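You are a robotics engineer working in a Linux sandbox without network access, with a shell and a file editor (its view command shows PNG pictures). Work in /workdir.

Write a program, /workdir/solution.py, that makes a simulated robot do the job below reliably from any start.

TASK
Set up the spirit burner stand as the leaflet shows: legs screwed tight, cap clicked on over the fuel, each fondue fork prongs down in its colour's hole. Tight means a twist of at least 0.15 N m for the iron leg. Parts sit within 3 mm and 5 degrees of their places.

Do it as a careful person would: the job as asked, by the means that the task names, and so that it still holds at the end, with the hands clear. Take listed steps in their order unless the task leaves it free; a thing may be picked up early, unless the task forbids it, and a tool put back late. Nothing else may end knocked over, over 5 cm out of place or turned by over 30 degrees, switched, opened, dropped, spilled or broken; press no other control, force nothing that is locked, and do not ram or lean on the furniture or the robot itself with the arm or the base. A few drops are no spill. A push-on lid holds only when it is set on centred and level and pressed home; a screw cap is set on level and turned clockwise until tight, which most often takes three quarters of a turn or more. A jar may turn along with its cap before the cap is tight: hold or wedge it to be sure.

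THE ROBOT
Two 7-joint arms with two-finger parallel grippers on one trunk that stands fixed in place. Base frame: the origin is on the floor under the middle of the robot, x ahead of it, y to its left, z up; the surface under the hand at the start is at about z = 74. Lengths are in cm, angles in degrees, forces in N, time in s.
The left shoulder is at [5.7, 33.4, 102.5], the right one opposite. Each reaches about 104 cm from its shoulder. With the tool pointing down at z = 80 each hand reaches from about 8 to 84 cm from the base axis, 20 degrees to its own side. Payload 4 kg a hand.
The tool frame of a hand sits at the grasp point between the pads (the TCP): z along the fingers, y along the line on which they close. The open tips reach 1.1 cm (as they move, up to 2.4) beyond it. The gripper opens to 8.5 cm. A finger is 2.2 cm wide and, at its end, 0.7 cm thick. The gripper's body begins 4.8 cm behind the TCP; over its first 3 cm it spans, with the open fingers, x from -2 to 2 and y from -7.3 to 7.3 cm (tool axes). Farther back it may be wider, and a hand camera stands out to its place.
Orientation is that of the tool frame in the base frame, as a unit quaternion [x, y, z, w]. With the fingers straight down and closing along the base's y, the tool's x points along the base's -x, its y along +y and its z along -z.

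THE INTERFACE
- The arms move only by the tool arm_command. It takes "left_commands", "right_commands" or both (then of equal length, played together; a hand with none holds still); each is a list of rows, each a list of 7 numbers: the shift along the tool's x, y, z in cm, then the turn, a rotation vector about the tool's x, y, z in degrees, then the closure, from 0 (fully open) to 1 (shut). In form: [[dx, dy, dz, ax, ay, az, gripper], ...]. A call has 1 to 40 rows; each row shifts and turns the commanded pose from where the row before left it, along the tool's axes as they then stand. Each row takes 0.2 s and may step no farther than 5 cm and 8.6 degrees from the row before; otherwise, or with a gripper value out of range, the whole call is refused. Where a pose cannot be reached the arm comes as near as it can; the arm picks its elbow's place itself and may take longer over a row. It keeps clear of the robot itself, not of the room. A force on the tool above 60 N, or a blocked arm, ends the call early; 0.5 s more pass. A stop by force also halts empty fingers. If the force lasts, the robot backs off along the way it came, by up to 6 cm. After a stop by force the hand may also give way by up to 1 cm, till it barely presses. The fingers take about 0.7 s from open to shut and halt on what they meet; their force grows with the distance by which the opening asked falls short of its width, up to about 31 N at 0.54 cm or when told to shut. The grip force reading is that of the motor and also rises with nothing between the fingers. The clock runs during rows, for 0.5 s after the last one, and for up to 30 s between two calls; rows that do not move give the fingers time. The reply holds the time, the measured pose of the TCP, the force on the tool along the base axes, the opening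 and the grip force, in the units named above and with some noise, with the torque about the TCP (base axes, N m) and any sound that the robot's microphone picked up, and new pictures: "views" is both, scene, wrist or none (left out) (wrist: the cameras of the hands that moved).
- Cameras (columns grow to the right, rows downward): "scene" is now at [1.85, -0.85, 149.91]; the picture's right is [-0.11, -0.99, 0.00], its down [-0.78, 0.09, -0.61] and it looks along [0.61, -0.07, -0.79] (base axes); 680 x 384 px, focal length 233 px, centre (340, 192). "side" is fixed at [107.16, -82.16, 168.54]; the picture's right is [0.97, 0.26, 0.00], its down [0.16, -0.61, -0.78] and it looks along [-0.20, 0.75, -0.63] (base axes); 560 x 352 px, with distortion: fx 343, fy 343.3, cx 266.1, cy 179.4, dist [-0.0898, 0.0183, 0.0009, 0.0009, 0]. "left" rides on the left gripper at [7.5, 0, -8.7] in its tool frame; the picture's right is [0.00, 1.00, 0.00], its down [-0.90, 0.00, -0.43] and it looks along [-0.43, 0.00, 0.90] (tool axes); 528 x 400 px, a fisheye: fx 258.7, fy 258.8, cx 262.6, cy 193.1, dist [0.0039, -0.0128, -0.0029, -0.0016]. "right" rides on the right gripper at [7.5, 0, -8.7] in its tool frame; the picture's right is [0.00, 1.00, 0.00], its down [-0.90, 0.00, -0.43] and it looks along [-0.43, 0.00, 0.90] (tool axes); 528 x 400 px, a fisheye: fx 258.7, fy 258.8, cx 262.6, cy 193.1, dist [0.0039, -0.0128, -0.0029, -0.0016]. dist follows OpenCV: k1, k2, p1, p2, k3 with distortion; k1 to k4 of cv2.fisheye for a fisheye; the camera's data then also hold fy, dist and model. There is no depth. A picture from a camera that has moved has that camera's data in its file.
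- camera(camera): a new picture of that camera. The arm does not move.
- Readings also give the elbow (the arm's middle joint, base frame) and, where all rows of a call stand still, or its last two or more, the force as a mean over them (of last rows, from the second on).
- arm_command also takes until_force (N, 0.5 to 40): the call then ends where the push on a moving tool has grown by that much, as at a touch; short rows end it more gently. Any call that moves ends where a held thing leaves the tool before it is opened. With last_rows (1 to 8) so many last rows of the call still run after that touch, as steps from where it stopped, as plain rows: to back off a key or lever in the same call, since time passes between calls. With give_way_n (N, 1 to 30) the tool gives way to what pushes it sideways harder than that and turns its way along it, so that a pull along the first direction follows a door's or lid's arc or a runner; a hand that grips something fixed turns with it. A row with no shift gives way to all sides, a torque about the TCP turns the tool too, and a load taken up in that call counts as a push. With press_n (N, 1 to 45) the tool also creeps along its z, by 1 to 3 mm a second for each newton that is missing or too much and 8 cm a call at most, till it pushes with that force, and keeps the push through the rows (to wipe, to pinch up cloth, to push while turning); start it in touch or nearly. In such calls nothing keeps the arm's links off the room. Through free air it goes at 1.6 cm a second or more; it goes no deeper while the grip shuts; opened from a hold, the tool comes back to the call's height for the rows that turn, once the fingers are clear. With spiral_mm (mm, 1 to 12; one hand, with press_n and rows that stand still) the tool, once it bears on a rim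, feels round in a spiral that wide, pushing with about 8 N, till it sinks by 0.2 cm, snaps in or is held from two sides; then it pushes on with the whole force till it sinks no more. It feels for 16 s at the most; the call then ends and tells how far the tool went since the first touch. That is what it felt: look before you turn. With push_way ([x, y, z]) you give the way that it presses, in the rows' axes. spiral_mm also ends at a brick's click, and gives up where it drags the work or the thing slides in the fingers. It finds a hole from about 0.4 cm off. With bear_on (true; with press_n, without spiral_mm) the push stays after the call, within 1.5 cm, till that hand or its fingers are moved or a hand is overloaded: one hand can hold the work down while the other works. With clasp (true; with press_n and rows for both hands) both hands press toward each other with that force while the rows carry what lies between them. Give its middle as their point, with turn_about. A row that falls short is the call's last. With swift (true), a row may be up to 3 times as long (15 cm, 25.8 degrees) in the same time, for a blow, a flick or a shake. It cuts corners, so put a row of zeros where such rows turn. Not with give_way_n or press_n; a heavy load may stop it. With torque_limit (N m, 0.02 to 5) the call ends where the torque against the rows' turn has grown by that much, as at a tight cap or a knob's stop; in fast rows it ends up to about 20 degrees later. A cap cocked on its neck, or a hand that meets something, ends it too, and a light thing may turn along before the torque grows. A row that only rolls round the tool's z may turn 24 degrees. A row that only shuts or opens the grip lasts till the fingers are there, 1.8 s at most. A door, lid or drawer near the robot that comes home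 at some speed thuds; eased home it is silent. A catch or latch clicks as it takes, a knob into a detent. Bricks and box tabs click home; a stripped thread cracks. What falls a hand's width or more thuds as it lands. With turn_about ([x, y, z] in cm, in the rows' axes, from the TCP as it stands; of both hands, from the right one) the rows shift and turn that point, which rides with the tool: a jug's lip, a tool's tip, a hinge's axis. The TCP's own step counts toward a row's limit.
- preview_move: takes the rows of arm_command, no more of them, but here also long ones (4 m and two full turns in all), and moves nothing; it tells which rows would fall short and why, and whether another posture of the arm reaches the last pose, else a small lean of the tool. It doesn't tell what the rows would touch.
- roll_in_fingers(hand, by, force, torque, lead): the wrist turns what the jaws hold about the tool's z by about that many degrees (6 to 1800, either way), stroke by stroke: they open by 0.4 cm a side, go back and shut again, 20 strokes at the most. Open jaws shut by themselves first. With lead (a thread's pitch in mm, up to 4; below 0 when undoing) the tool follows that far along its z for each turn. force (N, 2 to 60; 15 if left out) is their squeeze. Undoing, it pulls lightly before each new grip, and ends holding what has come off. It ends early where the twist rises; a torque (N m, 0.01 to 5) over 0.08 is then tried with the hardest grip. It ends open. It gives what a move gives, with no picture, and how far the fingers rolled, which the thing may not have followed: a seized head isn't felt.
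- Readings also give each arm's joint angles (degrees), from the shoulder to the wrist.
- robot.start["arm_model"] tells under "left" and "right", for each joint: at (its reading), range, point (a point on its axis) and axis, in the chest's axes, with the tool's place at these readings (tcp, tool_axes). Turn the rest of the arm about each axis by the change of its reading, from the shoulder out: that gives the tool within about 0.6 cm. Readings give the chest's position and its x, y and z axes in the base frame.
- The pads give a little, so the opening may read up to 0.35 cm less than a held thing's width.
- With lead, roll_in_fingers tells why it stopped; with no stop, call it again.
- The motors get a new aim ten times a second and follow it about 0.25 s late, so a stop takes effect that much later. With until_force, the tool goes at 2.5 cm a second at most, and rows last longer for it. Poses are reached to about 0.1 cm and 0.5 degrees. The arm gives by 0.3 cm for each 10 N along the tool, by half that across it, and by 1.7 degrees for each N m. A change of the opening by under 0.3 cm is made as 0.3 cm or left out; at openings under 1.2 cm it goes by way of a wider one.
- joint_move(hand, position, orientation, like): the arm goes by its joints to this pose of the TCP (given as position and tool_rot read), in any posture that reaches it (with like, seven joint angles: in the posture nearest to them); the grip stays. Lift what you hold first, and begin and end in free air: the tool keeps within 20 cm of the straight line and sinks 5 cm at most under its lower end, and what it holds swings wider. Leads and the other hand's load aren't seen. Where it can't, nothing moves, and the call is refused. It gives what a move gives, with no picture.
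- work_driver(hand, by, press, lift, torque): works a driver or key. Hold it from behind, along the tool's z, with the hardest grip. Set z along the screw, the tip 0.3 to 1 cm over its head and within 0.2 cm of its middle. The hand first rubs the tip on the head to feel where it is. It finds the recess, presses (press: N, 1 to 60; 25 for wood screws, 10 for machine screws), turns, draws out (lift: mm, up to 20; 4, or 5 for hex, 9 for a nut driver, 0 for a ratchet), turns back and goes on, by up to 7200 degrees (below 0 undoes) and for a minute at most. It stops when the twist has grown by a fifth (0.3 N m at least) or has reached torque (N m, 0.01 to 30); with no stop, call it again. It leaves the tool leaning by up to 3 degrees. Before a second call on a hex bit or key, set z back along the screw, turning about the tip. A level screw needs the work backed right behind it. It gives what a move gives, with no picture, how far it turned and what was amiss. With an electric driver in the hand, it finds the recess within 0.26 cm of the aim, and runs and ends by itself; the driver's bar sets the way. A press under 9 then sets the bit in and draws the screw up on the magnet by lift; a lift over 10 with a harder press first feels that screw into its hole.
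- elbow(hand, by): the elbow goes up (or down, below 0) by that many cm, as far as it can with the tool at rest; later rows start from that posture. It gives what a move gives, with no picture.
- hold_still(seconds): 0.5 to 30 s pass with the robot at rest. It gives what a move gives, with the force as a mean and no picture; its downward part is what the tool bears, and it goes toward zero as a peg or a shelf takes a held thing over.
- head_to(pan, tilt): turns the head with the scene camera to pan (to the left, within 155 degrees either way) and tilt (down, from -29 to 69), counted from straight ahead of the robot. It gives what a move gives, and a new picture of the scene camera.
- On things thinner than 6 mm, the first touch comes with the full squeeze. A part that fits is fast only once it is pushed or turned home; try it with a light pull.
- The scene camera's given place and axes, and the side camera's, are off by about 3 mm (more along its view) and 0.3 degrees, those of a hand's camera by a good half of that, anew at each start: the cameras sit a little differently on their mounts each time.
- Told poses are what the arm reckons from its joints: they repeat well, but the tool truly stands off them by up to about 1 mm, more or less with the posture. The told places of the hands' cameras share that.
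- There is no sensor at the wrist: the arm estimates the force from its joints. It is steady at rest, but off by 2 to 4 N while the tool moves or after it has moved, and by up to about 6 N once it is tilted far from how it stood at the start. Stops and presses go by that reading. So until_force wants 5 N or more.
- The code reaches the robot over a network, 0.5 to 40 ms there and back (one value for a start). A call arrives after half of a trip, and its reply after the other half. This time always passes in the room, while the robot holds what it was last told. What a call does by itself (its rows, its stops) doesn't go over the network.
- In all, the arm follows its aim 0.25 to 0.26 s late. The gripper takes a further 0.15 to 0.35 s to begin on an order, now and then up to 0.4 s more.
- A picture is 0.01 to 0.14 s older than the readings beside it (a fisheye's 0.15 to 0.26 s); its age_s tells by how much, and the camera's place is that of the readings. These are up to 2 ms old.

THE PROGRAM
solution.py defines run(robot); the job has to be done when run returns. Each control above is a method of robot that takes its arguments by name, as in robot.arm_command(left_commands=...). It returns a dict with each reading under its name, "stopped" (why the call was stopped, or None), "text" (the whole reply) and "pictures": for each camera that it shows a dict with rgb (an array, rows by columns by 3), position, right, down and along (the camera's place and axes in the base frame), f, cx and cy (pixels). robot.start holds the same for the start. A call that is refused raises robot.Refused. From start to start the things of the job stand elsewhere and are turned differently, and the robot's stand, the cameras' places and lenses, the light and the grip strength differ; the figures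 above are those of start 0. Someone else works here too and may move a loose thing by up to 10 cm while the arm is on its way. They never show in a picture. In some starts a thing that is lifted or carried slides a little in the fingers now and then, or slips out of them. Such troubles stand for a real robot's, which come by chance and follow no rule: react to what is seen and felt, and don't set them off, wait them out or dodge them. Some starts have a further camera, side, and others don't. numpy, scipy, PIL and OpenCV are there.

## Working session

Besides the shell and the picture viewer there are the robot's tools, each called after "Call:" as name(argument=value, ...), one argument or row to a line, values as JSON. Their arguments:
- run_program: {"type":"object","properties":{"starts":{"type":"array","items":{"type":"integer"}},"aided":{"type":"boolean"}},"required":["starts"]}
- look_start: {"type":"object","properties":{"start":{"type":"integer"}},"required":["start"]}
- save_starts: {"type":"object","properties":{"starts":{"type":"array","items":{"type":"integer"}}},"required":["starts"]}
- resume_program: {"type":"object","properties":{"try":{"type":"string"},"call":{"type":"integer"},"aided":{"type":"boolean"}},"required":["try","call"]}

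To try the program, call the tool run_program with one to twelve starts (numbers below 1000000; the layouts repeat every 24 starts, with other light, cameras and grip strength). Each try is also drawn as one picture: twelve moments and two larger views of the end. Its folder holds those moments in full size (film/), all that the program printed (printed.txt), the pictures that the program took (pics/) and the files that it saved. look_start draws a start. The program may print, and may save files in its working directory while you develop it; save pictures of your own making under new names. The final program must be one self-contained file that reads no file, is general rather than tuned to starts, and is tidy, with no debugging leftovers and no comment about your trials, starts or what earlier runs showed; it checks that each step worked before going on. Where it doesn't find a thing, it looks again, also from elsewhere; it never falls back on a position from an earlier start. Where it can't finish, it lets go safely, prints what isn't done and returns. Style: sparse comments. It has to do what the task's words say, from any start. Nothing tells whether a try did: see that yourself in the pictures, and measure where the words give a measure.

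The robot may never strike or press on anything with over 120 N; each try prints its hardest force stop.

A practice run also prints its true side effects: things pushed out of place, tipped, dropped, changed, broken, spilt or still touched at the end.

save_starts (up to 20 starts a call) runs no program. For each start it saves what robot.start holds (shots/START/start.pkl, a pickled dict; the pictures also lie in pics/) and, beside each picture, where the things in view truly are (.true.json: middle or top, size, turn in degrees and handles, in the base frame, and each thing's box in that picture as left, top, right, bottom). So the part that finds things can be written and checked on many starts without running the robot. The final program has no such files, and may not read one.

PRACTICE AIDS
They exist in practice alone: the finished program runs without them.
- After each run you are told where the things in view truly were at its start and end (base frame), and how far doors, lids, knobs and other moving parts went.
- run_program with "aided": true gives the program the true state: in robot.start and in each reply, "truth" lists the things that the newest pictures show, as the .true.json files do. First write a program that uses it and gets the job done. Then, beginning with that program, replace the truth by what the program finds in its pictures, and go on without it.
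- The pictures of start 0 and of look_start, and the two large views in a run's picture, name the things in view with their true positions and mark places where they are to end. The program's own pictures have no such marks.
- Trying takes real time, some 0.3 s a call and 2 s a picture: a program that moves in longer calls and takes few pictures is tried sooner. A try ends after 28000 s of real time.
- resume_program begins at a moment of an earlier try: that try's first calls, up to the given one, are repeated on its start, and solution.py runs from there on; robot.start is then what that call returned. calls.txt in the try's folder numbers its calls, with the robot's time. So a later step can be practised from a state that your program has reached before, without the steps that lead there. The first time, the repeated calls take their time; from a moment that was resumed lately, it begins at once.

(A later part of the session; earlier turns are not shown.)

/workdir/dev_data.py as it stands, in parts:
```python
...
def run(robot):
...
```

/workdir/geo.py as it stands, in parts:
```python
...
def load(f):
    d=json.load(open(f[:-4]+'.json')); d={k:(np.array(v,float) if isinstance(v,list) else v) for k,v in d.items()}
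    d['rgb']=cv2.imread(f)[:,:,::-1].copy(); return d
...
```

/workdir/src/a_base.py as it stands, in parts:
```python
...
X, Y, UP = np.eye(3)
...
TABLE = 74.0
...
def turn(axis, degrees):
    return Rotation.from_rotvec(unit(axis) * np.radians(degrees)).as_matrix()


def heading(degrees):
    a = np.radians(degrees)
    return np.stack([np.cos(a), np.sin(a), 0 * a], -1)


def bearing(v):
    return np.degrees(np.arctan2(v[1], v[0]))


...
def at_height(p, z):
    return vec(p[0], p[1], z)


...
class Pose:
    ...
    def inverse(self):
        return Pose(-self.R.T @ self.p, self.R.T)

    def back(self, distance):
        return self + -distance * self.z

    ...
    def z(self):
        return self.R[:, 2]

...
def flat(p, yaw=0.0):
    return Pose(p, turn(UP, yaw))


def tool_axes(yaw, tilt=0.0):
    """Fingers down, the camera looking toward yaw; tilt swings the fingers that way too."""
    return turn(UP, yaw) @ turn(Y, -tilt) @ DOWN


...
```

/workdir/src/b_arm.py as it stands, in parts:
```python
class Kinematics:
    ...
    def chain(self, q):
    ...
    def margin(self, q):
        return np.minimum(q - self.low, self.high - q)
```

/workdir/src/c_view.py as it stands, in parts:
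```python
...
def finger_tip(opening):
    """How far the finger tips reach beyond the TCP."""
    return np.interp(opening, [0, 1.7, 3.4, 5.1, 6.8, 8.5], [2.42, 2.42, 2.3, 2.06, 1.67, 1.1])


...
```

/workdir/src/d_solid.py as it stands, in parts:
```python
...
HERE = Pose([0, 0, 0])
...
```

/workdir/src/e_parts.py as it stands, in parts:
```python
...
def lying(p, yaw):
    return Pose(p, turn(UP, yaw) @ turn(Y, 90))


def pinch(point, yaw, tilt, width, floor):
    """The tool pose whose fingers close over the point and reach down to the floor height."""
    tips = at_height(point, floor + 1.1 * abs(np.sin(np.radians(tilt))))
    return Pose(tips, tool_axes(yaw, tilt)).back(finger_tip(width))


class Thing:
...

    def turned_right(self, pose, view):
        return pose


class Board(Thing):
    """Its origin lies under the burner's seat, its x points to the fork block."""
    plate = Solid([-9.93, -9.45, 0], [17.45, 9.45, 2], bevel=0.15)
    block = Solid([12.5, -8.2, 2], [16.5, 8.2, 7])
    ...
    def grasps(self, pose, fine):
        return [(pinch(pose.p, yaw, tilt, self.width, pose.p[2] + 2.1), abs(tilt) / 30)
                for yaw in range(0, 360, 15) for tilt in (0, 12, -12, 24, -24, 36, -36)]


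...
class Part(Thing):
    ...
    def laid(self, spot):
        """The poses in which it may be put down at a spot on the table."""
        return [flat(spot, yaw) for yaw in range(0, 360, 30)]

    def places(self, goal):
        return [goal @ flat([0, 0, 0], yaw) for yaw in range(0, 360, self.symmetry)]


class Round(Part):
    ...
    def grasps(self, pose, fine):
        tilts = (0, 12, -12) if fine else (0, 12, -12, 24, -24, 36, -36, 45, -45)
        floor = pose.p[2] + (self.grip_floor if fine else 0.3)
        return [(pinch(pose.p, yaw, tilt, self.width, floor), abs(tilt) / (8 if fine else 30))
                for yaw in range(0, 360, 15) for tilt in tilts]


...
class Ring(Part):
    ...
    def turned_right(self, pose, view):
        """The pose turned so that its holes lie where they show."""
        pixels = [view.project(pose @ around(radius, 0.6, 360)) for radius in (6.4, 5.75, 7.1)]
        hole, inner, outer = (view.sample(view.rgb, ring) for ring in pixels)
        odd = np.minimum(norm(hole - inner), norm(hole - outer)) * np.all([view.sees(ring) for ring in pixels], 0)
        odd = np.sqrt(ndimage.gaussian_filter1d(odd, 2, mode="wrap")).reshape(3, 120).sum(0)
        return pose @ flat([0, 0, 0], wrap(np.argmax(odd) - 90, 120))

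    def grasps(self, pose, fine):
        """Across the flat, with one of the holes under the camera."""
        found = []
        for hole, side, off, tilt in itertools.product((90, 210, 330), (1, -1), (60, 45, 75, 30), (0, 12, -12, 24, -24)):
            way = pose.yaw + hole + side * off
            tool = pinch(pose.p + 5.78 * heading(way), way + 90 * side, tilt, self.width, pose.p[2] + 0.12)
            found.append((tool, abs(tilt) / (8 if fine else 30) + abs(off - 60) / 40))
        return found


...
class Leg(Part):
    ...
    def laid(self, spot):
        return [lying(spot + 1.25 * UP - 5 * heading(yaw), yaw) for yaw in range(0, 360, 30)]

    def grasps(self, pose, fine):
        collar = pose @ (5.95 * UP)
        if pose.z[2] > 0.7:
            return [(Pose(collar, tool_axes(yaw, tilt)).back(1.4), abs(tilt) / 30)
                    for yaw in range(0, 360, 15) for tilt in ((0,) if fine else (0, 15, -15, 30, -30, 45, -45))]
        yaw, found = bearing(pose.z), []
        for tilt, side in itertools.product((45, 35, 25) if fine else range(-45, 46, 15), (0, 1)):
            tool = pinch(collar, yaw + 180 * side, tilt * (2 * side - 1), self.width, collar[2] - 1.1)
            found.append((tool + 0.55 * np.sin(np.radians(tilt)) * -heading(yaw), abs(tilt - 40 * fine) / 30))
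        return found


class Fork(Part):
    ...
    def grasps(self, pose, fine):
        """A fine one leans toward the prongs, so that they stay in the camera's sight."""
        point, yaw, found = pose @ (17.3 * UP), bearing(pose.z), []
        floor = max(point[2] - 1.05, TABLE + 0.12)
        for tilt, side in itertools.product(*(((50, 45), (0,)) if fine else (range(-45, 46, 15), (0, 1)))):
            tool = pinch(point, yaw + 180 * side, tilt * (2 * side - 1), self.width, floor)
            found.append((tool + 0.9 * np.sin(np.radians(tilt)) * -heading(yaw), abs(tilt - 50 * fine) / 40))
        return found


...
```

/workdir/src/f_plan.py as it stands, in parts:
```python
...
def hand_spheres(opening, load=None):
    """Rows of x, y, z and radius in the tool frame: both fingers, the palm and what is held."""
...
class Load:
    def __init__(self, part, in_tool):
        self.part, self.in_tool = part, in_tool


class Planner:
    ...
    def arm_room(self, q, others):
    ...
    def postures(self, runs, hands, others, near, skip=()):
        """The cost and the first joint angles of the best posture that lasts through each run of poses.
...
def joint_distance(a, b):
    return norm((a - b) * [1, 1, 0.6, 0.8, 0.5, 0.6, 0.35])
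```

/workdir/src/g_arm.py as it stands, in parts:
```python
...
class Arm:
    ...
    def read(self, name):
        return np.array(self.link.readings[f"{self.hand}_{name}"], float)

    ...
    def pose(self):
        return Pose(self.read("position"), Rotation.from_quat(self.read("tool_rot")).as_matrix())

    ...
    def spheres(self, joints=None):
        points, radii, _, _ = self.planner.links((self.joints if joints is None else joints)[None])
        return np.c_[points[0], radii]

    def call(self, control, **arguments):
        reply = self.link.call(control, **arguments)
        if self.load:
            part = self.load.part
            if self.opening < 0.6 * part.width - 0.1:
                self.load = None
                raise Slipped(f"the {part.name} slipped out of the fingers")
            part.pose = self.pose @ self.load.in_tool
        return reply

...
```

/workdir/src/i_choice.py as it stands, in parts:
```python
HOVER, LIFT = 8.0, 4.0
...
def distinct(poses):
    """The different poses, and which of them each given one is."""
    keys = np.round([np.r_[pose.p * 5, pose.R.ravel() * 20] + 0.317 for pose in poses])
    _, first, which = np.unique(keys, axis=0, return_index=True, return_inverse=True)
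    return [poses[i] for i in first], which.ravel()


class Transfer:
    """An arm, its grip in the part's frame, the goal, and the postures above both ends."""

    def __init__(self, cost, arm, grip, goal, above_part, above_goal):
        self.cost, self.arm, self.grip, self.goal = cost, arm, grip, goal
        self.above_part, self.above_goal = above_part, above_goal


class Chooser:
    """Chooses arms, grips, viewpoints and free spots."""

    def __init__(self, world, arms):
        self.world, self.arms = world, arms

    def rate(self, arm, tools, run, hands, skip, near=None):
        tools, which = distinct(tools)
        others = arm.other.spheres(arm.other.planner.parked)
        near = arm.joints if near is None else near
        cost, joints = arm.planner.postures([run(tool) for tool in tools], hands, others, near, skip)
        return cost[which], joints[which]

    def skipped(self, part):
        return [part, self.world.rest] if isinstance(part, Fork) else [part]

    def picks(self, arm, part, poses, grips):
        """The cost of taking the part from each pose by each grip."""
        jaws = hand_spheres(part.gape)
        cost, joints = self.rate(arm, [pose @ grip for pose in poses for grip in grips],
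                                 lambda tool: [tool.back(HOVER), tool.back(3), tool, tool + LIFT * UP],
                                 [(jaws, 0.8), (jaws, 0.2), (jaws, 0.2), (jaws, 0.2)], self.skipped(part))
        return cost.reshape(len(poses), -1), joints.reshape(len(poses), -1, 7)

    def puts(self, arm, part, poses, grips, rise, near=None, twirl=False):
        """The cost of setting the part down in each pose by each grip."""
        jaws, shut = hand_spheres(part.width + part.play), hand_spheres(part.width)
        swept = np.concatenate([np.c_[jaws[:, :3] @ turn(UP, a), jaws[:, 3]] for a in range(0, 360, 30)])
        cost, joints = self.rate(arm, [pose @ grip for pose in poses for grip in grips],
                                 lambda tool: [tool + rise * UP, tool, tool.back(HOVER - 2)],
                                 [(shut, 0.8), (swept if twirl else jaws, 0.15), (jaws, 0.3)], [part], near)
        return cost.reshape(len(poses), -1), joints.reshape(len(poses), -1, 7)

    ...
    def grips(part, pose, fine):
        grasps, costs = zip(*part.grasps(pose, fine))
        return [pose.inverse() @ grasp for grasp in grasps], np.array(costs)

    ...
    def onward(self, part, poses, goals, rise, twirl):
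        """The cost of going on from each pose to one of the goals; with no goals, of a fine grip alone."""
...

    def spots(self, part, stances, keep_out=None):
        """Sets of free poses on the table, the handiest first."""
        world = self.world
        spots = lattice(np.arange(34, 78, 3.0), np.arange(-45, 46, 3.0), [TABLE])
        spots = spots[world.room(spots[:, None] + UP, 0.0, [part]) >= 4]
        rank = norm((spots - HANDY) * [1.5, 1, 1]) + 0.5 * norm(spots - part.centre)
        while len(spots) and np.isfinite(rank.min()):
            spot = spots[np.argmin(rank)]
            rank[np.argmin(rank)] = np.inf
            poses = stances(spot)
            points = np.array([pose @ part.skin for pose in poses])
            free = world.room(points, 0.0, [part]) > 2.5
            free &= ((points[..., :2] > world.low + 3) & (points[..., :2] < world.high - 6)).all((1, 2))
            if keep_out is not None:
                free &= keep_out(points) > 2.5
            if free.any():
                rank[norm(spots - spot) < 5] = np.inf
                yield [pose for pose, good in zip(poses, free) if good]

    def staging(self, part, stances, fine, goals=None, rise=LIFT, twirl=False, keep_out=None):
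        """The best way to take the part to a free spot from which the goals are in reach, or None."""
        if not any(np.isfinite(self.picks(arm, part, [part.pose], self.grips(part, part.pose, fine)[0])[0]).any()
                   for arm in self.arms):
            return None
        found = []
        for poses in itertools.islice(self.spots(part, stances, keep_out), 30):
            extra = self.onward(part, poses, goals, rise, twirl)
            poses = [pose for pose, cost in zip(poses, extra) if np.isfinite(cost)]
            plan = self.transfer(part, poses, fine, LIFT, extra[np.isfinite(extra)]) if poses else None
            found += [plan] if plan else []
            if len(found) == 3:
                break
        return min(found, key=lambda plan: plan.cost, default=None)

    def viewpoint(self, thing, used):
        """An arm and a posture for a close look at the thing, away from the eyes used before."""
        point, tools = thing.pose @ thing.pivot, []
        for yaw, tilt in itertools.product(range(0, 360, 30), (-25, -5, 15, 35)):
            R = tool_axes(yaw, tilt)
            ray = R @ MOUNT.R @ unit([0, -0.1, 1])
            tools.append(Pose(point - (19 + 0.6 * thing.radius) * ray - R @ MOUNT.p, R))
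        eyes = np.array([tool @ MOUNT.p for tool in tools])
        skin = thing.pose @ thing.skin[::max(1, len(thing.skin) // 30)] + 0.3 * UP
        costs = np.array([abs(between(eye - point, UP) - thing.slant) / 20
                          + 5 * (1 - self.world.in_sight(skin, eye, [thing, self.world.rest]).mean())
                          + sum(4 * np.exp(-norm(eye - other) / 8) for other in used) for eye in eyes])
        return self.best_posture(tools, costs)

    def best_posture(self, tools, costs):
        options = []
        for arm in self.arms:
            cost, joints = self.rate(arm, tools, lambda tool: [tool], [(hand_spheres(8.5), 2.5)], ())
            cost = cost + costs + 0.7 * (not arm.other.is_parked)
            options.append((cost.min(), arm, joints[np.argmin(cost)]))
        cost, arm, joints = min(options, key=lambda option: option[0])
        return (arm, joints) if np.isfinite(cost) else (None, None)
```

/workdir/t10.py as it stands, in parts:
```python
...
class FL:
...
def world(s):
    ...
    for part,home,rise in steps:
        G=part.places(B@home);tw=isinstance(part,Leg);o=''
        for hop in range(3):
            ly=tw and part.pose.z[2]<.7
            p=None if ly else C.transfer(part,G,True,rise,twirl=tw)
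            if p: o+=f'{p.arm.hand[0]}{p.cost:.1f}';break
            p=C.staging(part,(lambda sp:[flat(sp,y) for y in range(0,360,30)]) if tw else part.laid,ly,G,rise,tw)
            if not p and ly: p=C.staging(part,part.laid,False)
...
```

```bash
cd /workdir; cat > t11.py <<'E'
from t10 import *
def why(w,A,C,part,G,rise,tw=False):
    print(part.name,(part.pose@part.pivot).round(),'axis',part.pose.z.round(2))
    for fine in(True,False):
        g,c=C.grips(part,part.pose,fine);print('  pick fine' if fine else '  pick coarse',[int(np.isfinite(C.picks(a,part,[part.pose],g)[0]).sum()) for a in A],'of',len(g))
    st=flat(HANDY) if tw else part.laid(HANDY)[0];g,c=C.grips(part,st,True);print('  put',[int(np.isfinite(C.puts(a,part,G,g,rise,None,tw)[0]).sum()) for a in A])
for s in (0,5,6,15,7,12):
    w,A,C=world(s);B=w.board.pose;print('==',s)
    for l,p in zip(w.legs,Board.studs): why(w,A,C,l,l.places(B@flat(p)),5,True)
for s in (1,3,10,14,20):
    w,A,C=world(s);B=w.board.pose;print('==',s,w.leaflet.pose and w.leaflet.pose.p)
    for t in w.parts[:8]: t.pose=B@flat([0,0,5])
    for f in w.forks[::3]: why(w,A,C,f,f.places(B@flat(Board.holes[f.colour]-4*UP)),7)
E
python t11.py
```

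```text
== 0
leg 1 [40. 19. 75.] axis [0.67 0.74 0.  ]
  pick fine [6, 0] of 6
  pick coarse [14, 8] of 14
  put [576, 0]
leg 2 [51.  5. 75.] axis [-0.16 -0.99  0.  ]
  pick fine [2, 2] of 6
  pick coarse [10, 6] of 14
  put [576, 0]
leg 3 [83. 14. 75.] axis [0.36 0.93 0.  ]
  pick fine [0, 0] of 6
  pick coarse [0, 0] of 14
  put [576, 576]
== 5
leg 1 [86. 11. 75.] axis [0.5  0.87 0.  ]
  pick fine [0, 0] of 6
  pick coarse [0, 0] of 14
  put [0, 0]
leg 2 [52.  2. 75.] axis [-0.29  0.96  0.  ]
  pick fine [5, 4] of 6
  pick coarse [9, 11] of 14
  put [576, 0]
leg 3 [ 54. -13.  75.] axis [-0.6 -0.8  0. ]
  pick fine [2, 3] of 6
  pick coarse [9, 9] of 14
  put [0, 576]
== 6
leg 1 [ 68. -24.  75.] axis [ 0.57 -0.82  0.  ]
  pick fine [0, 0] of 6
  pick coarse [3, 9] of 14
  put [0, 576]
leg 2 [ 52. -13.  75.] axis [-0.6 -0.8  0. ]
  pick fine [1, 1] of 6
  pick coarse [9, 8] of 14
  put [0, 576]
leg 3 [ 89. -13.  75.] axis [-0.42  0.91  0.  ]
  pick fine [0, 0] of 6
  pick coarse [0, 0] of 14
  put [0, 0]
== 15
leg 1 [79. 22. 75.] axis [0.1  0.99 0.  ]
  pick fine [0, 0] of 6
  pick coarse [0, 0] of 14
  put [576, 576]
leg 2 [39. 26. 75.] axis [-0.17 -0.98  0.  ]
  pick fine [5, 5] of 6
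  pick coarse [13, 7] of 14
  put [576, 576]
leg 3 [49. 26. 75.] axis [-0.96  0.28  0.  ]
  pick fine [2, 4] of 6
  pick coarse [8, 4] of 14
  put [576, 576]
== 7
leg 1 [ 58. -10.  75.] axis [-0.39  0.92  0.  ]
  pick fine [6, 6] of 6
  pick coarse [8, 14] of 14
  put [0, 0]
leg 2 [ 55. -22.  75.] axis [0.79 0.62 0.  ]
  pick fine [0, 2] of 6
  pick coarse [0, 10] of 14
  put [0, 576]
leg 3 [ 68. -32.  75.] axis [0.97 0.22 0.  ]
  pick fine [0, 0] of 6
  pick coarse [0, 8] of 14
  put [0, 0]
== 12
leg 1 [ 90. -21.  75.] axis [ 1.   -0.07  0.  ]
  pick fine [0, 0] of 6
  pick coarse [0, 3] of 14
  put [0, 576]
leg 2 [ 73. -21.  75.] axis [-0.74  0.67  0.  ]
  pick fine [5, 5] of 6
  pick coarse [3, 7] of 14
  put [0, 0]
leg 3 [ 55. -18.  75.] axis [-0.26 -0.97  0.  ]
  pick fine [0, 6] of 6
  pick coarse [7, 13] of 14
  put [576, 576]
== 1 [40.75 -9.5  74.  ]
red fork [75. 16. 76.] axis [ 1.   -0.03  0.  ]
  pick fine [0, 0] of 2
  pick coarse [8, 2] of 14
  put [23, 22]
blue fork [76. 29. 76.] axis [ 1.   -0.03  0.  ]
  pick fine [0, 0] of 2
  pick coarse [8, 0] of 14
  put [21, 23]
== 3 None
red fork [ 47. -16.  76.] axis [-0.99 -0.16  0.  ]
  pick fine [2, 0] of 2
  pick coarse [10, 10] of 14
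  put [20, 21]
blue fork [ 49. -28.  76.] axis [-0.99 -0.16  0.  ]
  pick fine [0, 0] of 2
  pick coarse [4, 8] of 14
  put [24, 18]
== 10 None
red fork [ 48. -18.  76.] axis [-1.   -0.09  0.  ]
  pick fine [2, 0] of 2
  pick coarse [8, 10] of 14
  put [23, 23]
blue fork [ 49. -31.  76.] axis [-1.   -0.09  0.  ]
  pick fine [0, 0] of 2
  pick coarse [2, 8] of 14
  put [26, 30]
== 14 None
red fork [ 49. -17.  76.] axis [-0.99  0.16  0.  ]
  pick fine [0, 0] of 2
  pick coarse [6, 10] of 14
  put [27, 28]
blue fork [ 47. -30.  76.] axis [-0.99  0.16  0.  ]
  pick fine [1, 0] of 2
  pick coarse [6, 8] of 14
  put [22, 26]
== 20 None
red fork [ 49. -29.  76.] axis [-1.   -0.02  0.  ]
  pick fine [0, 0] of 2
  pick coarse [4, 8] of 14
  put [18, 30]
blue fork [ 49. -42.  76.] axis [-1.   -0.02  0.  ]
  pick fine [0, 0] of 2
  pick coarse [0, 10] of 14
  put [18, 24]
```

```bash
cd /workdir; cat > t12.py <<'E'
from t10 import *
w,A,C=world(3);ch=A[1].planner.chain;print(ch.low,ch.high,ch.wrist_in_tool)
def diag(a,tool):
    pl=a.planner
    for sw in (-120,-100,-80,-55,-30,-5,20,45,70):
        for fl in (False,True):
            q,ex=pl.chain.inverse(tool.p[None],tool.R[None],sw,fl);m=pl.chain.margin(q)[0]
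            if ex[0] and m.min()>-25: print(a.hand,sw,fl,q[0].round(),'margin',m.min().round(),m.argmin(),'room',pl.arm_room(q,a.other.spheres())[0].round(1))
f=w.forks[3];g=f.grasps(f.pose,True)[1][0];print(g.p,g.z)
for a in A: diag(a,g.back(8));print();diag(a,g);print()
E
python t12.py
```

```text
[-175. -126. -175.    2. -175. -117. -175.] [175. 126. 175. 145. 175. 117. 175.] [  0.003   0.024 -30.95 ]
[ 48.116 -28.254  77.539] [ 0.698  0.111 -0.707]
left -120 False [  62.   99. -120.   47.  165.  115.  -94.] margin 2.0 5 room [0.4]
left -120 True [  62.   99. -120.   47.  -15. -115.   86.] margin 2.0 5 room [0.4]
left -100 False [  59.   92. -100.   47.  142.  111. -103.] margin 6.0 5 room [0.4]
left -100 True [  59.   92. -100.   47.  -38. -111.   77.] margin 6.0 5 room [0.4]
left -80 False [  58.   85.  -80.   47.  122.  103. -110.] margin 14.0 5 room [0.4]
left -80 True [  58.   85.  -80.   47.  -58. -103.   70.] margin 14.0 5 room [0.4]
left -55 False [  61.   77.  -55.   47.   98.   92. -113.] margin 25.0 5 room [0.4]
left -55 True [ 61.  77. -55.  47. -82. -92.  67.] margin 25.0 5 room [0.5]
left -30 False [  67.   71.  -30.   47.   76.   81. -112.] margin 36.0 5 room [0.4]
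left -30 True [  67.   71.  -30.   47. -104.  -81.   68.] margin 36.0 5 room [0.5]
left -5 False [  75.   68.   -5.   48.   53.   71. -108.] margin 46.0 5 room [0.4]
left -5 True [  75.   68.   -5.   48. -127.  -71.   72.] margin 46.0 5 room [0.5]
left 20 False [ 84.  68.  20.  49.  30.  64. -99.] margin 47.0 3 room [0.1]
left 20 True [  84.   68.   20.   49. -150.  -64.   81.] margin 25.0 4 room [0.1]
left 45 False [ 92.  72.  45.  49.   3.  61. -87.] margin 47.0 3 room [-2.]
left 45 True [  92.   72.   45.   49. -177.  -61.   93.] margin -2.0 4 room [-2.]
left 70 False [ 97.  79.  70.  50. -25.  64. -73.] margin 47.0 1 room [-2.9]
left 70 True [ 97.  79.  70.  50. 155. -64. 107.] margin 20.0 4 room [-2.9]

left -120 False [  58.  103. -120.   44.  167.  107.  -93.] margin 8.0 4 room [4.]
left -120 True [  58.  103. -120.   44.  -13. -107.   87.] margin 10.0 5 room [4.]
left -100 False [  55.   97. -100.   44.  146.  103. -101.] margin 14.0 5 room [4.]
left -100 True [  55.   97. -100.   44.  -34. -103.   79.] margin 14.0 5 room [4.]
left -80 False [  55.   90.  -80.   44.  126.   97. -108.] margin 20.0 5 room [4.]
left -80 True [ 55.  90. -80.  44. -54. -97.  72.] margin 20.0 5 room [4.]
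left -55 False [  57.   83.  -55.   44.  102.   87. -112.] margin 30.0 5 room [4.]
left -55 True [ 57.  83. -55.  44. -78. -87.  68.] margin 30.0 5 room [4.]
left -30 False [  63.   77.  -30.   45.   79.   76. -112.] margin 41.0 5 room [4.]
left -30 True [  63.   77.  -30.   45. -101.  -76.   68.] margin 41.0 5 room [4.]
left -5 False [  71.   73.   -5.   45.   56.   66. -107.] margin 43.0 3 room [4.]
left -5 True [  71.   73.   -5.   45. -124.  -66.   73.] margin 43.0 3 room [4.]
left 20 False [ 79.  74.  20.  46.  30.  59. -99.] margin 44.0 3 room [4.]
left 20 True [  79.   74.   20.   46. -150.  -59.   81.] margin 25.0 4 room [4.]
left 45 False [ 86.  78.  45.  47.   1.  56. -86.] margin 45.0 3 room [2.3]
left 45 True [  86.   78.   45.   47. -179.  -56.   94.] margin -4.0 4 room [2.4]
left 70 False [ 92.  85.  70.  47. -29.  59. -73.] margin 41.0 1 room [0.8]
left 70 True [ 92.  85.  70.  47. 151. -59. 107.] margin 24.0 4 room [0.9]

right -120 False [ -25.  105. -120.  162.  115.  134. -100.] margin -17.0 3 room [-3.]
right -120 True [ -25.  105. -120.  162.  -65. -134.   80.] margin -17.0 3 room [-2.9]
right -100 False [ -33.   92. -100.  162.  123.  115. -109.] margin -17.0 3 room [-0.5]
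right -100 True [ -33.   92. -100.  162.  -57. -115.   71.] margin -17.0 3 room [-0.5]
right -80 False [ -35.   76.  -80.  162.  134.   96. -121.] margin -17.0 3 room [0.4]
right -80 True [-35.  76. -80. 162. -46. -96.  59.] margin -17.0 3 room [0.4]
right -55 False [ -29.   58.  -55.  162.  151.   79. -139.] margin -17.0 3 room [0.4]
right -55 True [-29.  58. -55. 162. -29. -79.  41.] margin -17.0 3 room [0.4]
right -30 False [ -17.   47.  -30.  162.  167.   72. -157.] margin -17.0 3 room [0.4]
right -30 True [-17.  47. -30. 162. -13. -72.  23.] margin -17.0 3 room [0.4]
right -5 False [  -2.   43.   -5.  163. -177.   70. -173.] margin -18.0 3 room [0.4]
right -5 True [ -2.  43.  -5. 163.   3. -70.   7.] margin -18.0 3 room [0.4]
right 20 False [  13.   43.   20.  164. -162.   73.  172.] margin -19.0 3 room [0.4]
right 20 True [ 13.  43.  20. 164.  18. -73.  -8.] margin -19.0 3 room [0.4]
right 45 False [  27.   49.   45.  164. -147.   79.  158.] margin -19.0 3 room [0.4]
right 45 True [ 27.  49.  45. 164.  33. -79. -22.] margin -19.0 3 room [0.4]
right 70 False [  37.   59.   70.  165. -131.   90.  144.] margin -20.0 3 room [0.4]
right 70 True [ 37.  59.  70. 165.  49. -90. -36.] margin -20.0 3 room [0.4]

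right -120 False [ -31.  131. -120.  150.  152.  128.  -54.] margin -11.0 5 room [-11.4]
right -120 True [ -31.  131. -120.  150.  -28. -128.  126.] margin -11.0 5 room [-11.4]
right -100 False [ -39.  117. -100.  150.  146.  115.  -75.] margin -5.0 3 room [-2.3]
right -100 True [ -39.  117. -100.  150.  -34. -115.  105.] margin -5.0 3 room [-2.3]
right -80 False [-41.  96. -80. 150. 146.  98. -97.] margin -5.0 3 room [4.]
right -80 True [-41.  96. -80. 150. -34. -98.  83.] margin -5.0 3 room [4.]
right -55 False [ -33.   72.  -55.  150.  155.   80. -126.] margin -5.0 3 room [4.]
right -55 True [-33.  72. -55. 150. -25. -80.  54.] margin -5.0 3 room [4.]
right -30 False [ -18.   58.  -30.  151.  169.   71. -151.] margin -6.0 3 room [4.]
right -30 True [-18.  58. -30. 151. -11. -71.  29.] margin -6.0 3 room [4.]
right -5 False [  -0.   53.   -5.  151. -178.   69. -173.] margin -6.0 3 room [4.]
right -5 True [ -0.  53.  -5. 151.   2. -69.   7.] margin -6.0 3 room [4.]
right 20 False [  18.   54.   20.  152. -166.   71.  166.] margin -7.0 3 room [4.]
right 20 True [ 18.  54.  20. 152.  14. -71. -14.] margin -7.0 3 room [4.]
right 45 False [  34.   62.   45.  153. -153.   79.  145.] margin -8.0 3 room [4.]
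right 45 True [ 34.  62.  45. 153.  27. -79. -35.] margin -8.0 3 room [4.]
right 70 False [  47.   78.   70.  153. -142.   93.  121.] margin -8.0 3 room [4.]
right 70 True [ 47.  78.  70. 153.  38. -93. -59.] margin -8.0 3 room [4.]
```

```bash
cd /workdir; cat > t12.py <<'E'
from t10 import *
w,A,C=world(1);B=w.board.pose
for t in w.parts[:8]: t.pose=B@flat([0,0,5])
f=w.forks[0];G=f.places(B@flat(Board.holes[f.colour]-4*UP))
for poses in itertools.islice(C.spots(f,f.laid),6):
    print((poses[0]@(13*UP)).round(),len(poses),C.onward(f,poses,G,7,False).round(1), C.onward(f,poses,None,7,False).round(1))
g=f.grasps(poses[0],True)[0][0];sp=hand_spheres(3);print(g.p,(g@sp[:,:3])[:,2]-sp[:,3]-74)
E
python t12.py
```

```text
[55. 15. 75.] 1 [inf] [inf]
[49. 15. 75.] 2 [inf inf] [inf inf]
[52. 21. 75.] 4 [2.7 3.8 inf inf] [1.3 2.5 inf inf]
[43. 15. 75.] 4 [inf inf inf inf] [inf inf inf inf]
[46. 21. 75.] 8 [inf 3.6 2.6 4.5 inf inf inf inf] [inf 2.3 1.3 3.1 inf inf inf inf]
[ 55. -18.  75.] 1 [inf] [inf]
[ 49.536 -18.     76.518] [ 0.17   0.89   1.726  0.822  1.542  2.377  1.473  2.193  3.028  1.414  2.214  2.194  3.42   2.864  4.468  0.17   0.89   1.726  0.822  1.542  2.377  1.473  2.193  3.028
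  1.414  2.214  2.194  3.42   2.864  4.468  4.589  4.589  3.835  3.835  6.899  6.899 10.516 12.432 10.321 10.321 12.619 12.619  7.16   9.853 12.445]
```

```bash
cd /workdir; python - <<'E'
def sub(f,a,b):
    s=open(f).read();assert s.count(a)>=1,(f,a);open(f,'w').write(s.replace(a,b,1))
f='/workdir/src/e_parts.py'
sub(f,'''    tips = at_height(point, floor + 1.1 * abs(np.sin(np.radians(tilt))))
    return Pose(tips, tool_axes(yaw, tilt)).back(finger_tip(width))
''','''    lean = np.sin(np.radians(tilt))
    tips = at_height(point, floor + 1.1 * abs(lean)) + 0.9 * lean * heading(yaw)
    return Pose(tips, tool_axes(yaw, tilt)).back(finger_tip(width))


class Hold:
    """Grips, in a part's frame, on a place of this width; the fingers open to gape around it."""

    def __init__(self, pose, width, gape, grasps):
        self.width, self.gape = width, gape
        self.grips = [pose.inverse() @ tool for tool, _ in grasps]
        self.costs = np.array([cost for _, cost in grasps])
''')
sub(f,'''    def turned_right(self, pose, view):
        return pose
''','''    def turned_right(self, pose, view):
        return pose

    def holds(self, pose, fine):
        """A fine hold is one that serves to fit the part, any other only to move it."""
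        return [Hold(pose, self.width, self.gape, self.grasps(pose, fine))]
''')
sub(f,'''        return [lying(spot + 1.25 * UP - 5 * heading(yaw), yaw) for yaw in range(0, 360, 30)]
''','''        return [lying(spot + 1.25 * UP - 5 * heading(yaw), yaw) @ flat([0, 0, 0], roll)
                for yaw in range(0, 360, 30) for roll in (0, 24, -24)]

    def stood(self, spot):
        return super().laid(spot)

    def holds(self, pose, fine):
        """A lying leg can also be taken by its stem, with the hand leaning across it."""
        if fine or pose.z[2] > 0.7:
            return super().holds(pose, fine)
        stem, grasps = pose @ (3.3 * UP), []
        for roll, side in itertools.product((0, 14, -14, 21, -21, 27, -27, 31, -31), (0, 180)):
            beyond = (1.1 - 1.8 * abs(np.sin(np.radians(roll)))) / np.cos(np.radians(roll))
            tool = Pose(stem, turn(pose.z, roll) @ tool_axes(bearing(pose.z) + side))
            grasps.append((tool.back(finger_tip(1.1) - beyond), 1 + (roll / 15) ** 2))
        return [*super().holds(pose, fine), Hold(pose, 1.1, 2.1, grasps)]
''')
sub(f,'''tool + 0.55 * np.sin(np.radians(tilt)) * -heading(yaw), abs''','tool, abs')
sub(f,'''        point, yaw, found = pose @ (17.3 * UP), bearing(pose.z), []
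        floor = max(point[2] - 1.05, TABLE + 0.12)
        for tilt, side in itertools.product(*(((50, 45), (0,)) if fine else (range(-45, 46, 15), (0, 1)))):
            tool = pinch(point, yaw + 180 * side, tilt * (2 * side - 1), self.width, floor)
            found.append((tool + 0.9 * np.sin(np.radians(tilt)) * -heading(yaw), abs(tilt - 50 * fine) / 40))
        return found
''','''        point, yaw = pose @ (15.8 * UP), bearing(pose.z)
        if fine:
            floor = max(point[2] - 1.1, TABLE + 0.1)
            return [(pinch(point, yaw, -tilt, self.width, floor), abs(tilt - 45) / 15) for tilt in (50, 45, 40, 35)]
        return [(pinch(point, yaw + side, tilt, self.width, point[2] - 0.42), abs(tilt) / 30)
                for tilt in range(-45, 46, 15) for side in (0, 180)]
''')
f='/workdir/src/f_plan.py'
sub(f,'''    def __init__(self, part, in_tool):
        self.part, self.in_tool = part, in_tool
''','''    def __init__(self, part, in_tool, hold):
        self.part, self.in_tool, self.hold = part, in_tool, hold
''')
sub('/workdir/src/g_arm.py','0.6 * part.width - 0.1','0.6 * self.load.hold.width - 0.1')
f='/workdir/src/i_choice.py'
s=open(f).read();i=s.index('class Transfer');j=s.index('    def spots(')
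s=s[:i]+'''class Transfer:
    """An arm, its hold and grip on the part, the goal, and the postures above both ends."""

    def __init__(self, cost, arm, hold, grip, goal, above_part, above_goal):
        self.cost, self.arm, self.hold, self.grip, self.goal = cost, arm, hold, grip, goal
        self.above_part, self.above_goal = above_part, above_goal


class Goal:
    """Poses for a part, the height from which it is lowered there, and whether the hand twirls it."""

    def __init__(self, poses, rise=LIFT, twirl=False, costs=0.0):
        self.poses, self.rise, self.twirl, self.costs = poses, rise, twirl, np.reshape(costs, (-1, 1))


class Chooser:
    """Chooses arms, grips, viewpoints and free spots."""

    def __init__(self, world, arms):
        self.world, self.arms = world, arms

    def rate(self, arm, poses, grips, run, hands, skip, near):
        tools, which = distinct([pose @ grip for pose in poses for grip in grips])
        others = arm.other.spheres(arm.other.planner.parked)
        cost, joints = arm.planner.postures([run(tool) for tool in tools], hands, others, near, skip)
        return cost[which].reshape(len(poses), -1), joints[which].reshape(len(poses), -1, 7)

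    def skipped(self, part):
        return [part, self.world.rest] if isinstance(part, Fork) else [part]

    def picks(self, arm, part, poses, hold):
        """The cost of taking the part from each pose by each grip, and the posture above it."""
        jaws = hand_spheres(hold.gape)
        cost, joints = self.rate(arm, poses, hold.grips, lambda tool: [tool.back(HOVER), tool.back(3), tool, tool + LIFT * UP],
                                 [(jaws, 0.8), *[(jaws, 0.2)] * 3], self.skipped(part), arm.joints)
        return cost + hold.costs, joints

    def puts(self, arm, part, goal, hold, grips, near):
        """The cost of setting the part down in each pose by each grip, and the posture above it."""
        jaws = low = hand_spheres(min(hold.width + part.play, hold.gape))
        if goal.twirl:
            low = np.concatenate([np.c_[jaws[:, :3] @ turn(UP, a), jaws[:, 3]] for a in range(0, 360, 30)])
        cost, joints = self.rate(arm, goal.poses, grips, lambda tool: [tool + goal.rise * UP, tool, tool.back(HOVER - 2)],
                                 [(jaws, 0.6), (low, 0.15), (jaws, 0.3)], [part], near)
        return cost + goal.costs, joints

    def transfer(self, part, goal, fine):
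        """The best way to take the part to the goal, or None."""
        best = None
        for arm, hold in itertools.product(self.arms, part.holds(part.pose, fine)):
            (first,), (starts,) = self.picks(arm, part, [part.pose], hold)
            first = first + 0.7 * (not arm.other.is_parked) + part.shun.count(arm)
            good = [i for i in np.argsort(first)[:max(24, 1500 // len(goal.poses))] if np.isfinite(first[i])]
            if not good:
                continue
            second, ends = self.puts(arm, part, goal, hold, [hold.grips[i] for i in good], starts[good[0]])
            total = first[good] + second + joint_distance(starts[good], ends) / 120
            i, j = np.unravel_index(np.argmin(total), total.shape)
            if total[i, j] < (best.cost if best else np.inf):
                best = Transfer(total[i, j], arm, hold, hold.grips[good[j]], goal.poses[i], starts[good[j]], ends[i, j])
        return best

    def onward(self, part, poses, goal):
        """The cost of going on from each pose to the goal; with no goal, that of a fine hold alone."""
        (hold,), totals = part.holds(poses[0], True), []
        for arm in self.arms:
            ends = self.puts(arm, part, goal, hold, hold.grips, arm.planner.parked)[0].min(0) if goal else 0
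            costs = [self.picks(arm, part, [pose], part.holds(pose, True)[0])[0][0] for pose in poses]
            totals.append((costs + ends).min(1))
        return np.min(totals, 0)

'''+s[j:]
s=s.replace('''            costs = [self.picks(arm, part, [pose], part.holds(pose, True)[0])[0][0] for pose in poses]
            totals.append((costs + ends).min(1))
''','''            totals.append((self.picks(arm, part, level, hold)[0] + ends).min(1))
''').replace('''        (hold,), totals = part.holds(poses[0], True), []
''','''        level = [lying(pose.p, bearing(pose.z)) if pose.z[2] < 0.7 else pose for pose in poses]
        (hold,), totals = part.holds(level[0], True), []
''')
i=s.index('    def staging(');j=s.index('    def viewpoint(')
s=s[:i]+'''    def staging(self, part, stances, fine, goal=None, keep_out=None):
        """The best way to take the part to a free spot from which the goal is in reach, or None."""
        if not any(np.isfinite(self.picks(arm, part, [part.pose], hold)[0]).any()
                   for arm in self.arms for hold in part.holds(part.pose, fine)):
            return None
        found = []
        for poses in itertools.islice(self.spots(part, stances, keep_out), 30):
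            costs = self.onward(part, poses, goal)
            good = np.flatnonzero(np.isfinite(costs))
            plan = self.transfer(part, Goal([poses[i] for i in good], costs=costs[good]), fine) if len(good) else None
            found += [plan] if plan else []
            if len(found) == 3:
                break
        return min(found, key=lambda plan: plan.cost, default=None)

'''+s[j:]
s=s.replace('''            cost, joints = self.rate(arm, tools, lambda tool: [tool], [(hand_spheres(8.5), 2.5)], ())
''','''            (cost,), (joints,) = self.rate(arm, [HERE], tools, lambda tool: [tool], [(hand_spheres(8.5), 2.5)], (), arm.joints)
''')
open(f,'w').write(s)
f='/workdir/t10.py'
sub(f,'G=part.places(B@home);tw=isinstance(part,Leg);','tw=isinstance(part,Leg);G=Goal(part.places(B@home),rise,tw);')
sub(f,'C.transfer(part,G,True,rise,twirl=tw)','C.transfer(part,G,True)')
sub(f,'(lambda sp:[flat(sp,y) for y in range(0,360,30)]) if tw else part.laid,ly,G,rise,tw)','part.stood if tw else part.laid,ly,G)')
sub(f,"    L=FL(","    if w.rest.pose is None: w.rest.pose=flat(at_height(np.mean([f.pose@(13*UP) for f in w.forks],0),74),bearing(w.forks[0].pose.z))\n    L=FL(")
E
(python t10.py 0 1 2 3 4 5 6 7 8 9 10 11 > /tmp/a.txt 2>&1 &  python t10.py 12 13 14 15 16 17 18 19 20 21 22 23 > /tmp/b.txt 2>&1; wait); cat /tmp/a.txt /tmp/b.txt
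```

```text
0 - [66. 13.] r4.8 R>l3.5 r4.8 L>l3.5 L>l2.6 L>L>l2.7 l3.1 l3.9 l4.2 l4.6 l4.6 l4.2 4s
1 L [62. -3.] r3.5 l3.9 l4.2 R>L>r2.7 R>r3.2 R>r2.7 r2.6 r3.4 L>l3.2 L>l4.2 L>l4.3 L>l4.3 6s
2 L [63. -6.] r3.2 r3.9 l3.5 R>r2.5 R>r2.8 R>l3.0 r2.6 r2.9 L>r3.7 L>r3.7 L>l3.2 L>l3.3 5s
3 - [53.  2.] r4.7 r5.0 r2.9 L>l2.6 R>l2.7 L>l2.7 l2.6 l3.0 l4.1 l4.4 l4.6 l4.2 3s
4 - [60. -0.] r3.4 r4.1 r4.6 L>l2.5 L>l3.3 L>R>l2.7 l3.2 l2.9 l4.1 l4.3 l4.5 r5.8 4s
5 L [71. -2.] l4.8 l4.8 l4.8 L>L>L> R>l2.9 R>r2.8 r2.7 r4.3 L>r3.3 L>r3.8 L>r4.0 L>r4.2 9s
6 L [70. -8.] r3.4 l5.1 r4.9 R>R>r2.5 R>r3.3 R>L>R> r4.6 r3.5 L>l3.2 L>l3.3 L>l3.3 L>l3.3 10s
7 L [78. -8.] r5.2 r5.6 r4.9 R>R>R> R>r3.2 R>L>L> r4.4 r5.0 L>r3.4 L>r3.7 L>r4.0 L>r4.4 21s
8 - [46.  5.] l4.3 r4.9 r4.5 L>l2.8 R>l2.6 L>L>r2.5 l2.6 l3.3 l4.1 l4.4 l4.4 l4.0 4s
9 L [56. -2.] l3.5 r3.7 l3.0 R>L>l2.6 R>r2.4 R>r2.6 r2.7 r3.3 L>l3.4 L>l3.4 L>l3.5 L>l3.2 6s
10 - [52.  7.] r3.3 r4.9 r3.0 L>L>r2.5 R>l2.4 R>l2.6 l2.7 l3.6 l4.4 l4.6 l4.7 l4.3 3s
11 - [56.  8.] R>l3.1 r4.0 r3.0 L>l2.5 L>l2.4 L>l2.5 l2.8 l4.5 l4.1 l4.2 l4.2 l3.8 4s
12 L [65. -0.] r3.2 l4.1 r3.2 R>R>r2.6 R>R>R> R>r2.8 r2.7 r3.7 L>l3.4 L>l3.7 L>l3.7 L>l3.8 13s
13 L [62. -5.] l4.4 l3.8 r3.0 L>L>r2.6 R>r2.9 R>l3.0 r2.8 r3.2 L>l3.3 L>l3.4 L>l3.3 L>l3.3 6s
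14 - [52.  6.] r4.6 r3.5 r4.5 R>l2.5 R>l2.5 L>L>l2.8 l2.7 l4.3 L>l3.4 l4.4 l4.3 l4.0 4s
15 - [44.  6.] r3.2 r3.9 r3.1 L>L>l2.5 L>l3.0 R>l2.6 l2.7 l3.1 l4.2 l4.2 l4.3 l3.8 4s
16 - [54. -3.] r3.3 r5.4 r4.5 L>l2.6 L>l2.7 R>L>l2.7 l3.1 l7.6 l4.1 l4.3 l4.5 l4.2 4s
17 L [ 64. -13.] l5.2 l5.1 r5.3 R>L>r2.9 R>L>r2.9 L>r2.8 r2.6 r3.2 L>l3.2 L>l3.3 L>l3.3 L>l3.3 6s
18 - [56. -5.] r3.6 R>r3.4 r2.8 L>l2.6 R>l3.0 R>L>l2.5 l2.9 l3.2 l4.1 l4.3 l5.1 r5.6 4s
19 L [59. -6.] r3.5 l4.0 r3.4 R>L>r2.5 R>L>r2.6 r3.0 r2.9 r3.1 L>l3.5 L>l3.3 L>l3.3 L>l3.2 6s
20 - [51. -5.] r3.7 r3.6 r3.4 R>l2.6 L>l2.5 L>l2.8 l2.6 l5.0 l4.3 l4.8 R>r3.8 R>r3.9 4s
21 - [59. -6.] r5.2 r5.3 r2.8 R>r2.9 R>r2.9 R>l2.5 l2.9 L>l2.9 l4.1 l4.5 r5.6 r5.1 5s
22 - [60.  0.] l4.5 r5.0 r3.1 R>r2.5 R>l3.0 R>l2.8 l2.7 l7.7 l4.3 l4.5 l4.4 l4.0 3s
23 - [62.  4.] R>r3.3 L>l3.4 r3.2 L>l2.9 L>l2.4 L>r2.6 l2.8 l3.7 l4.1 l4.3 l5.1 r5.8 5s
```

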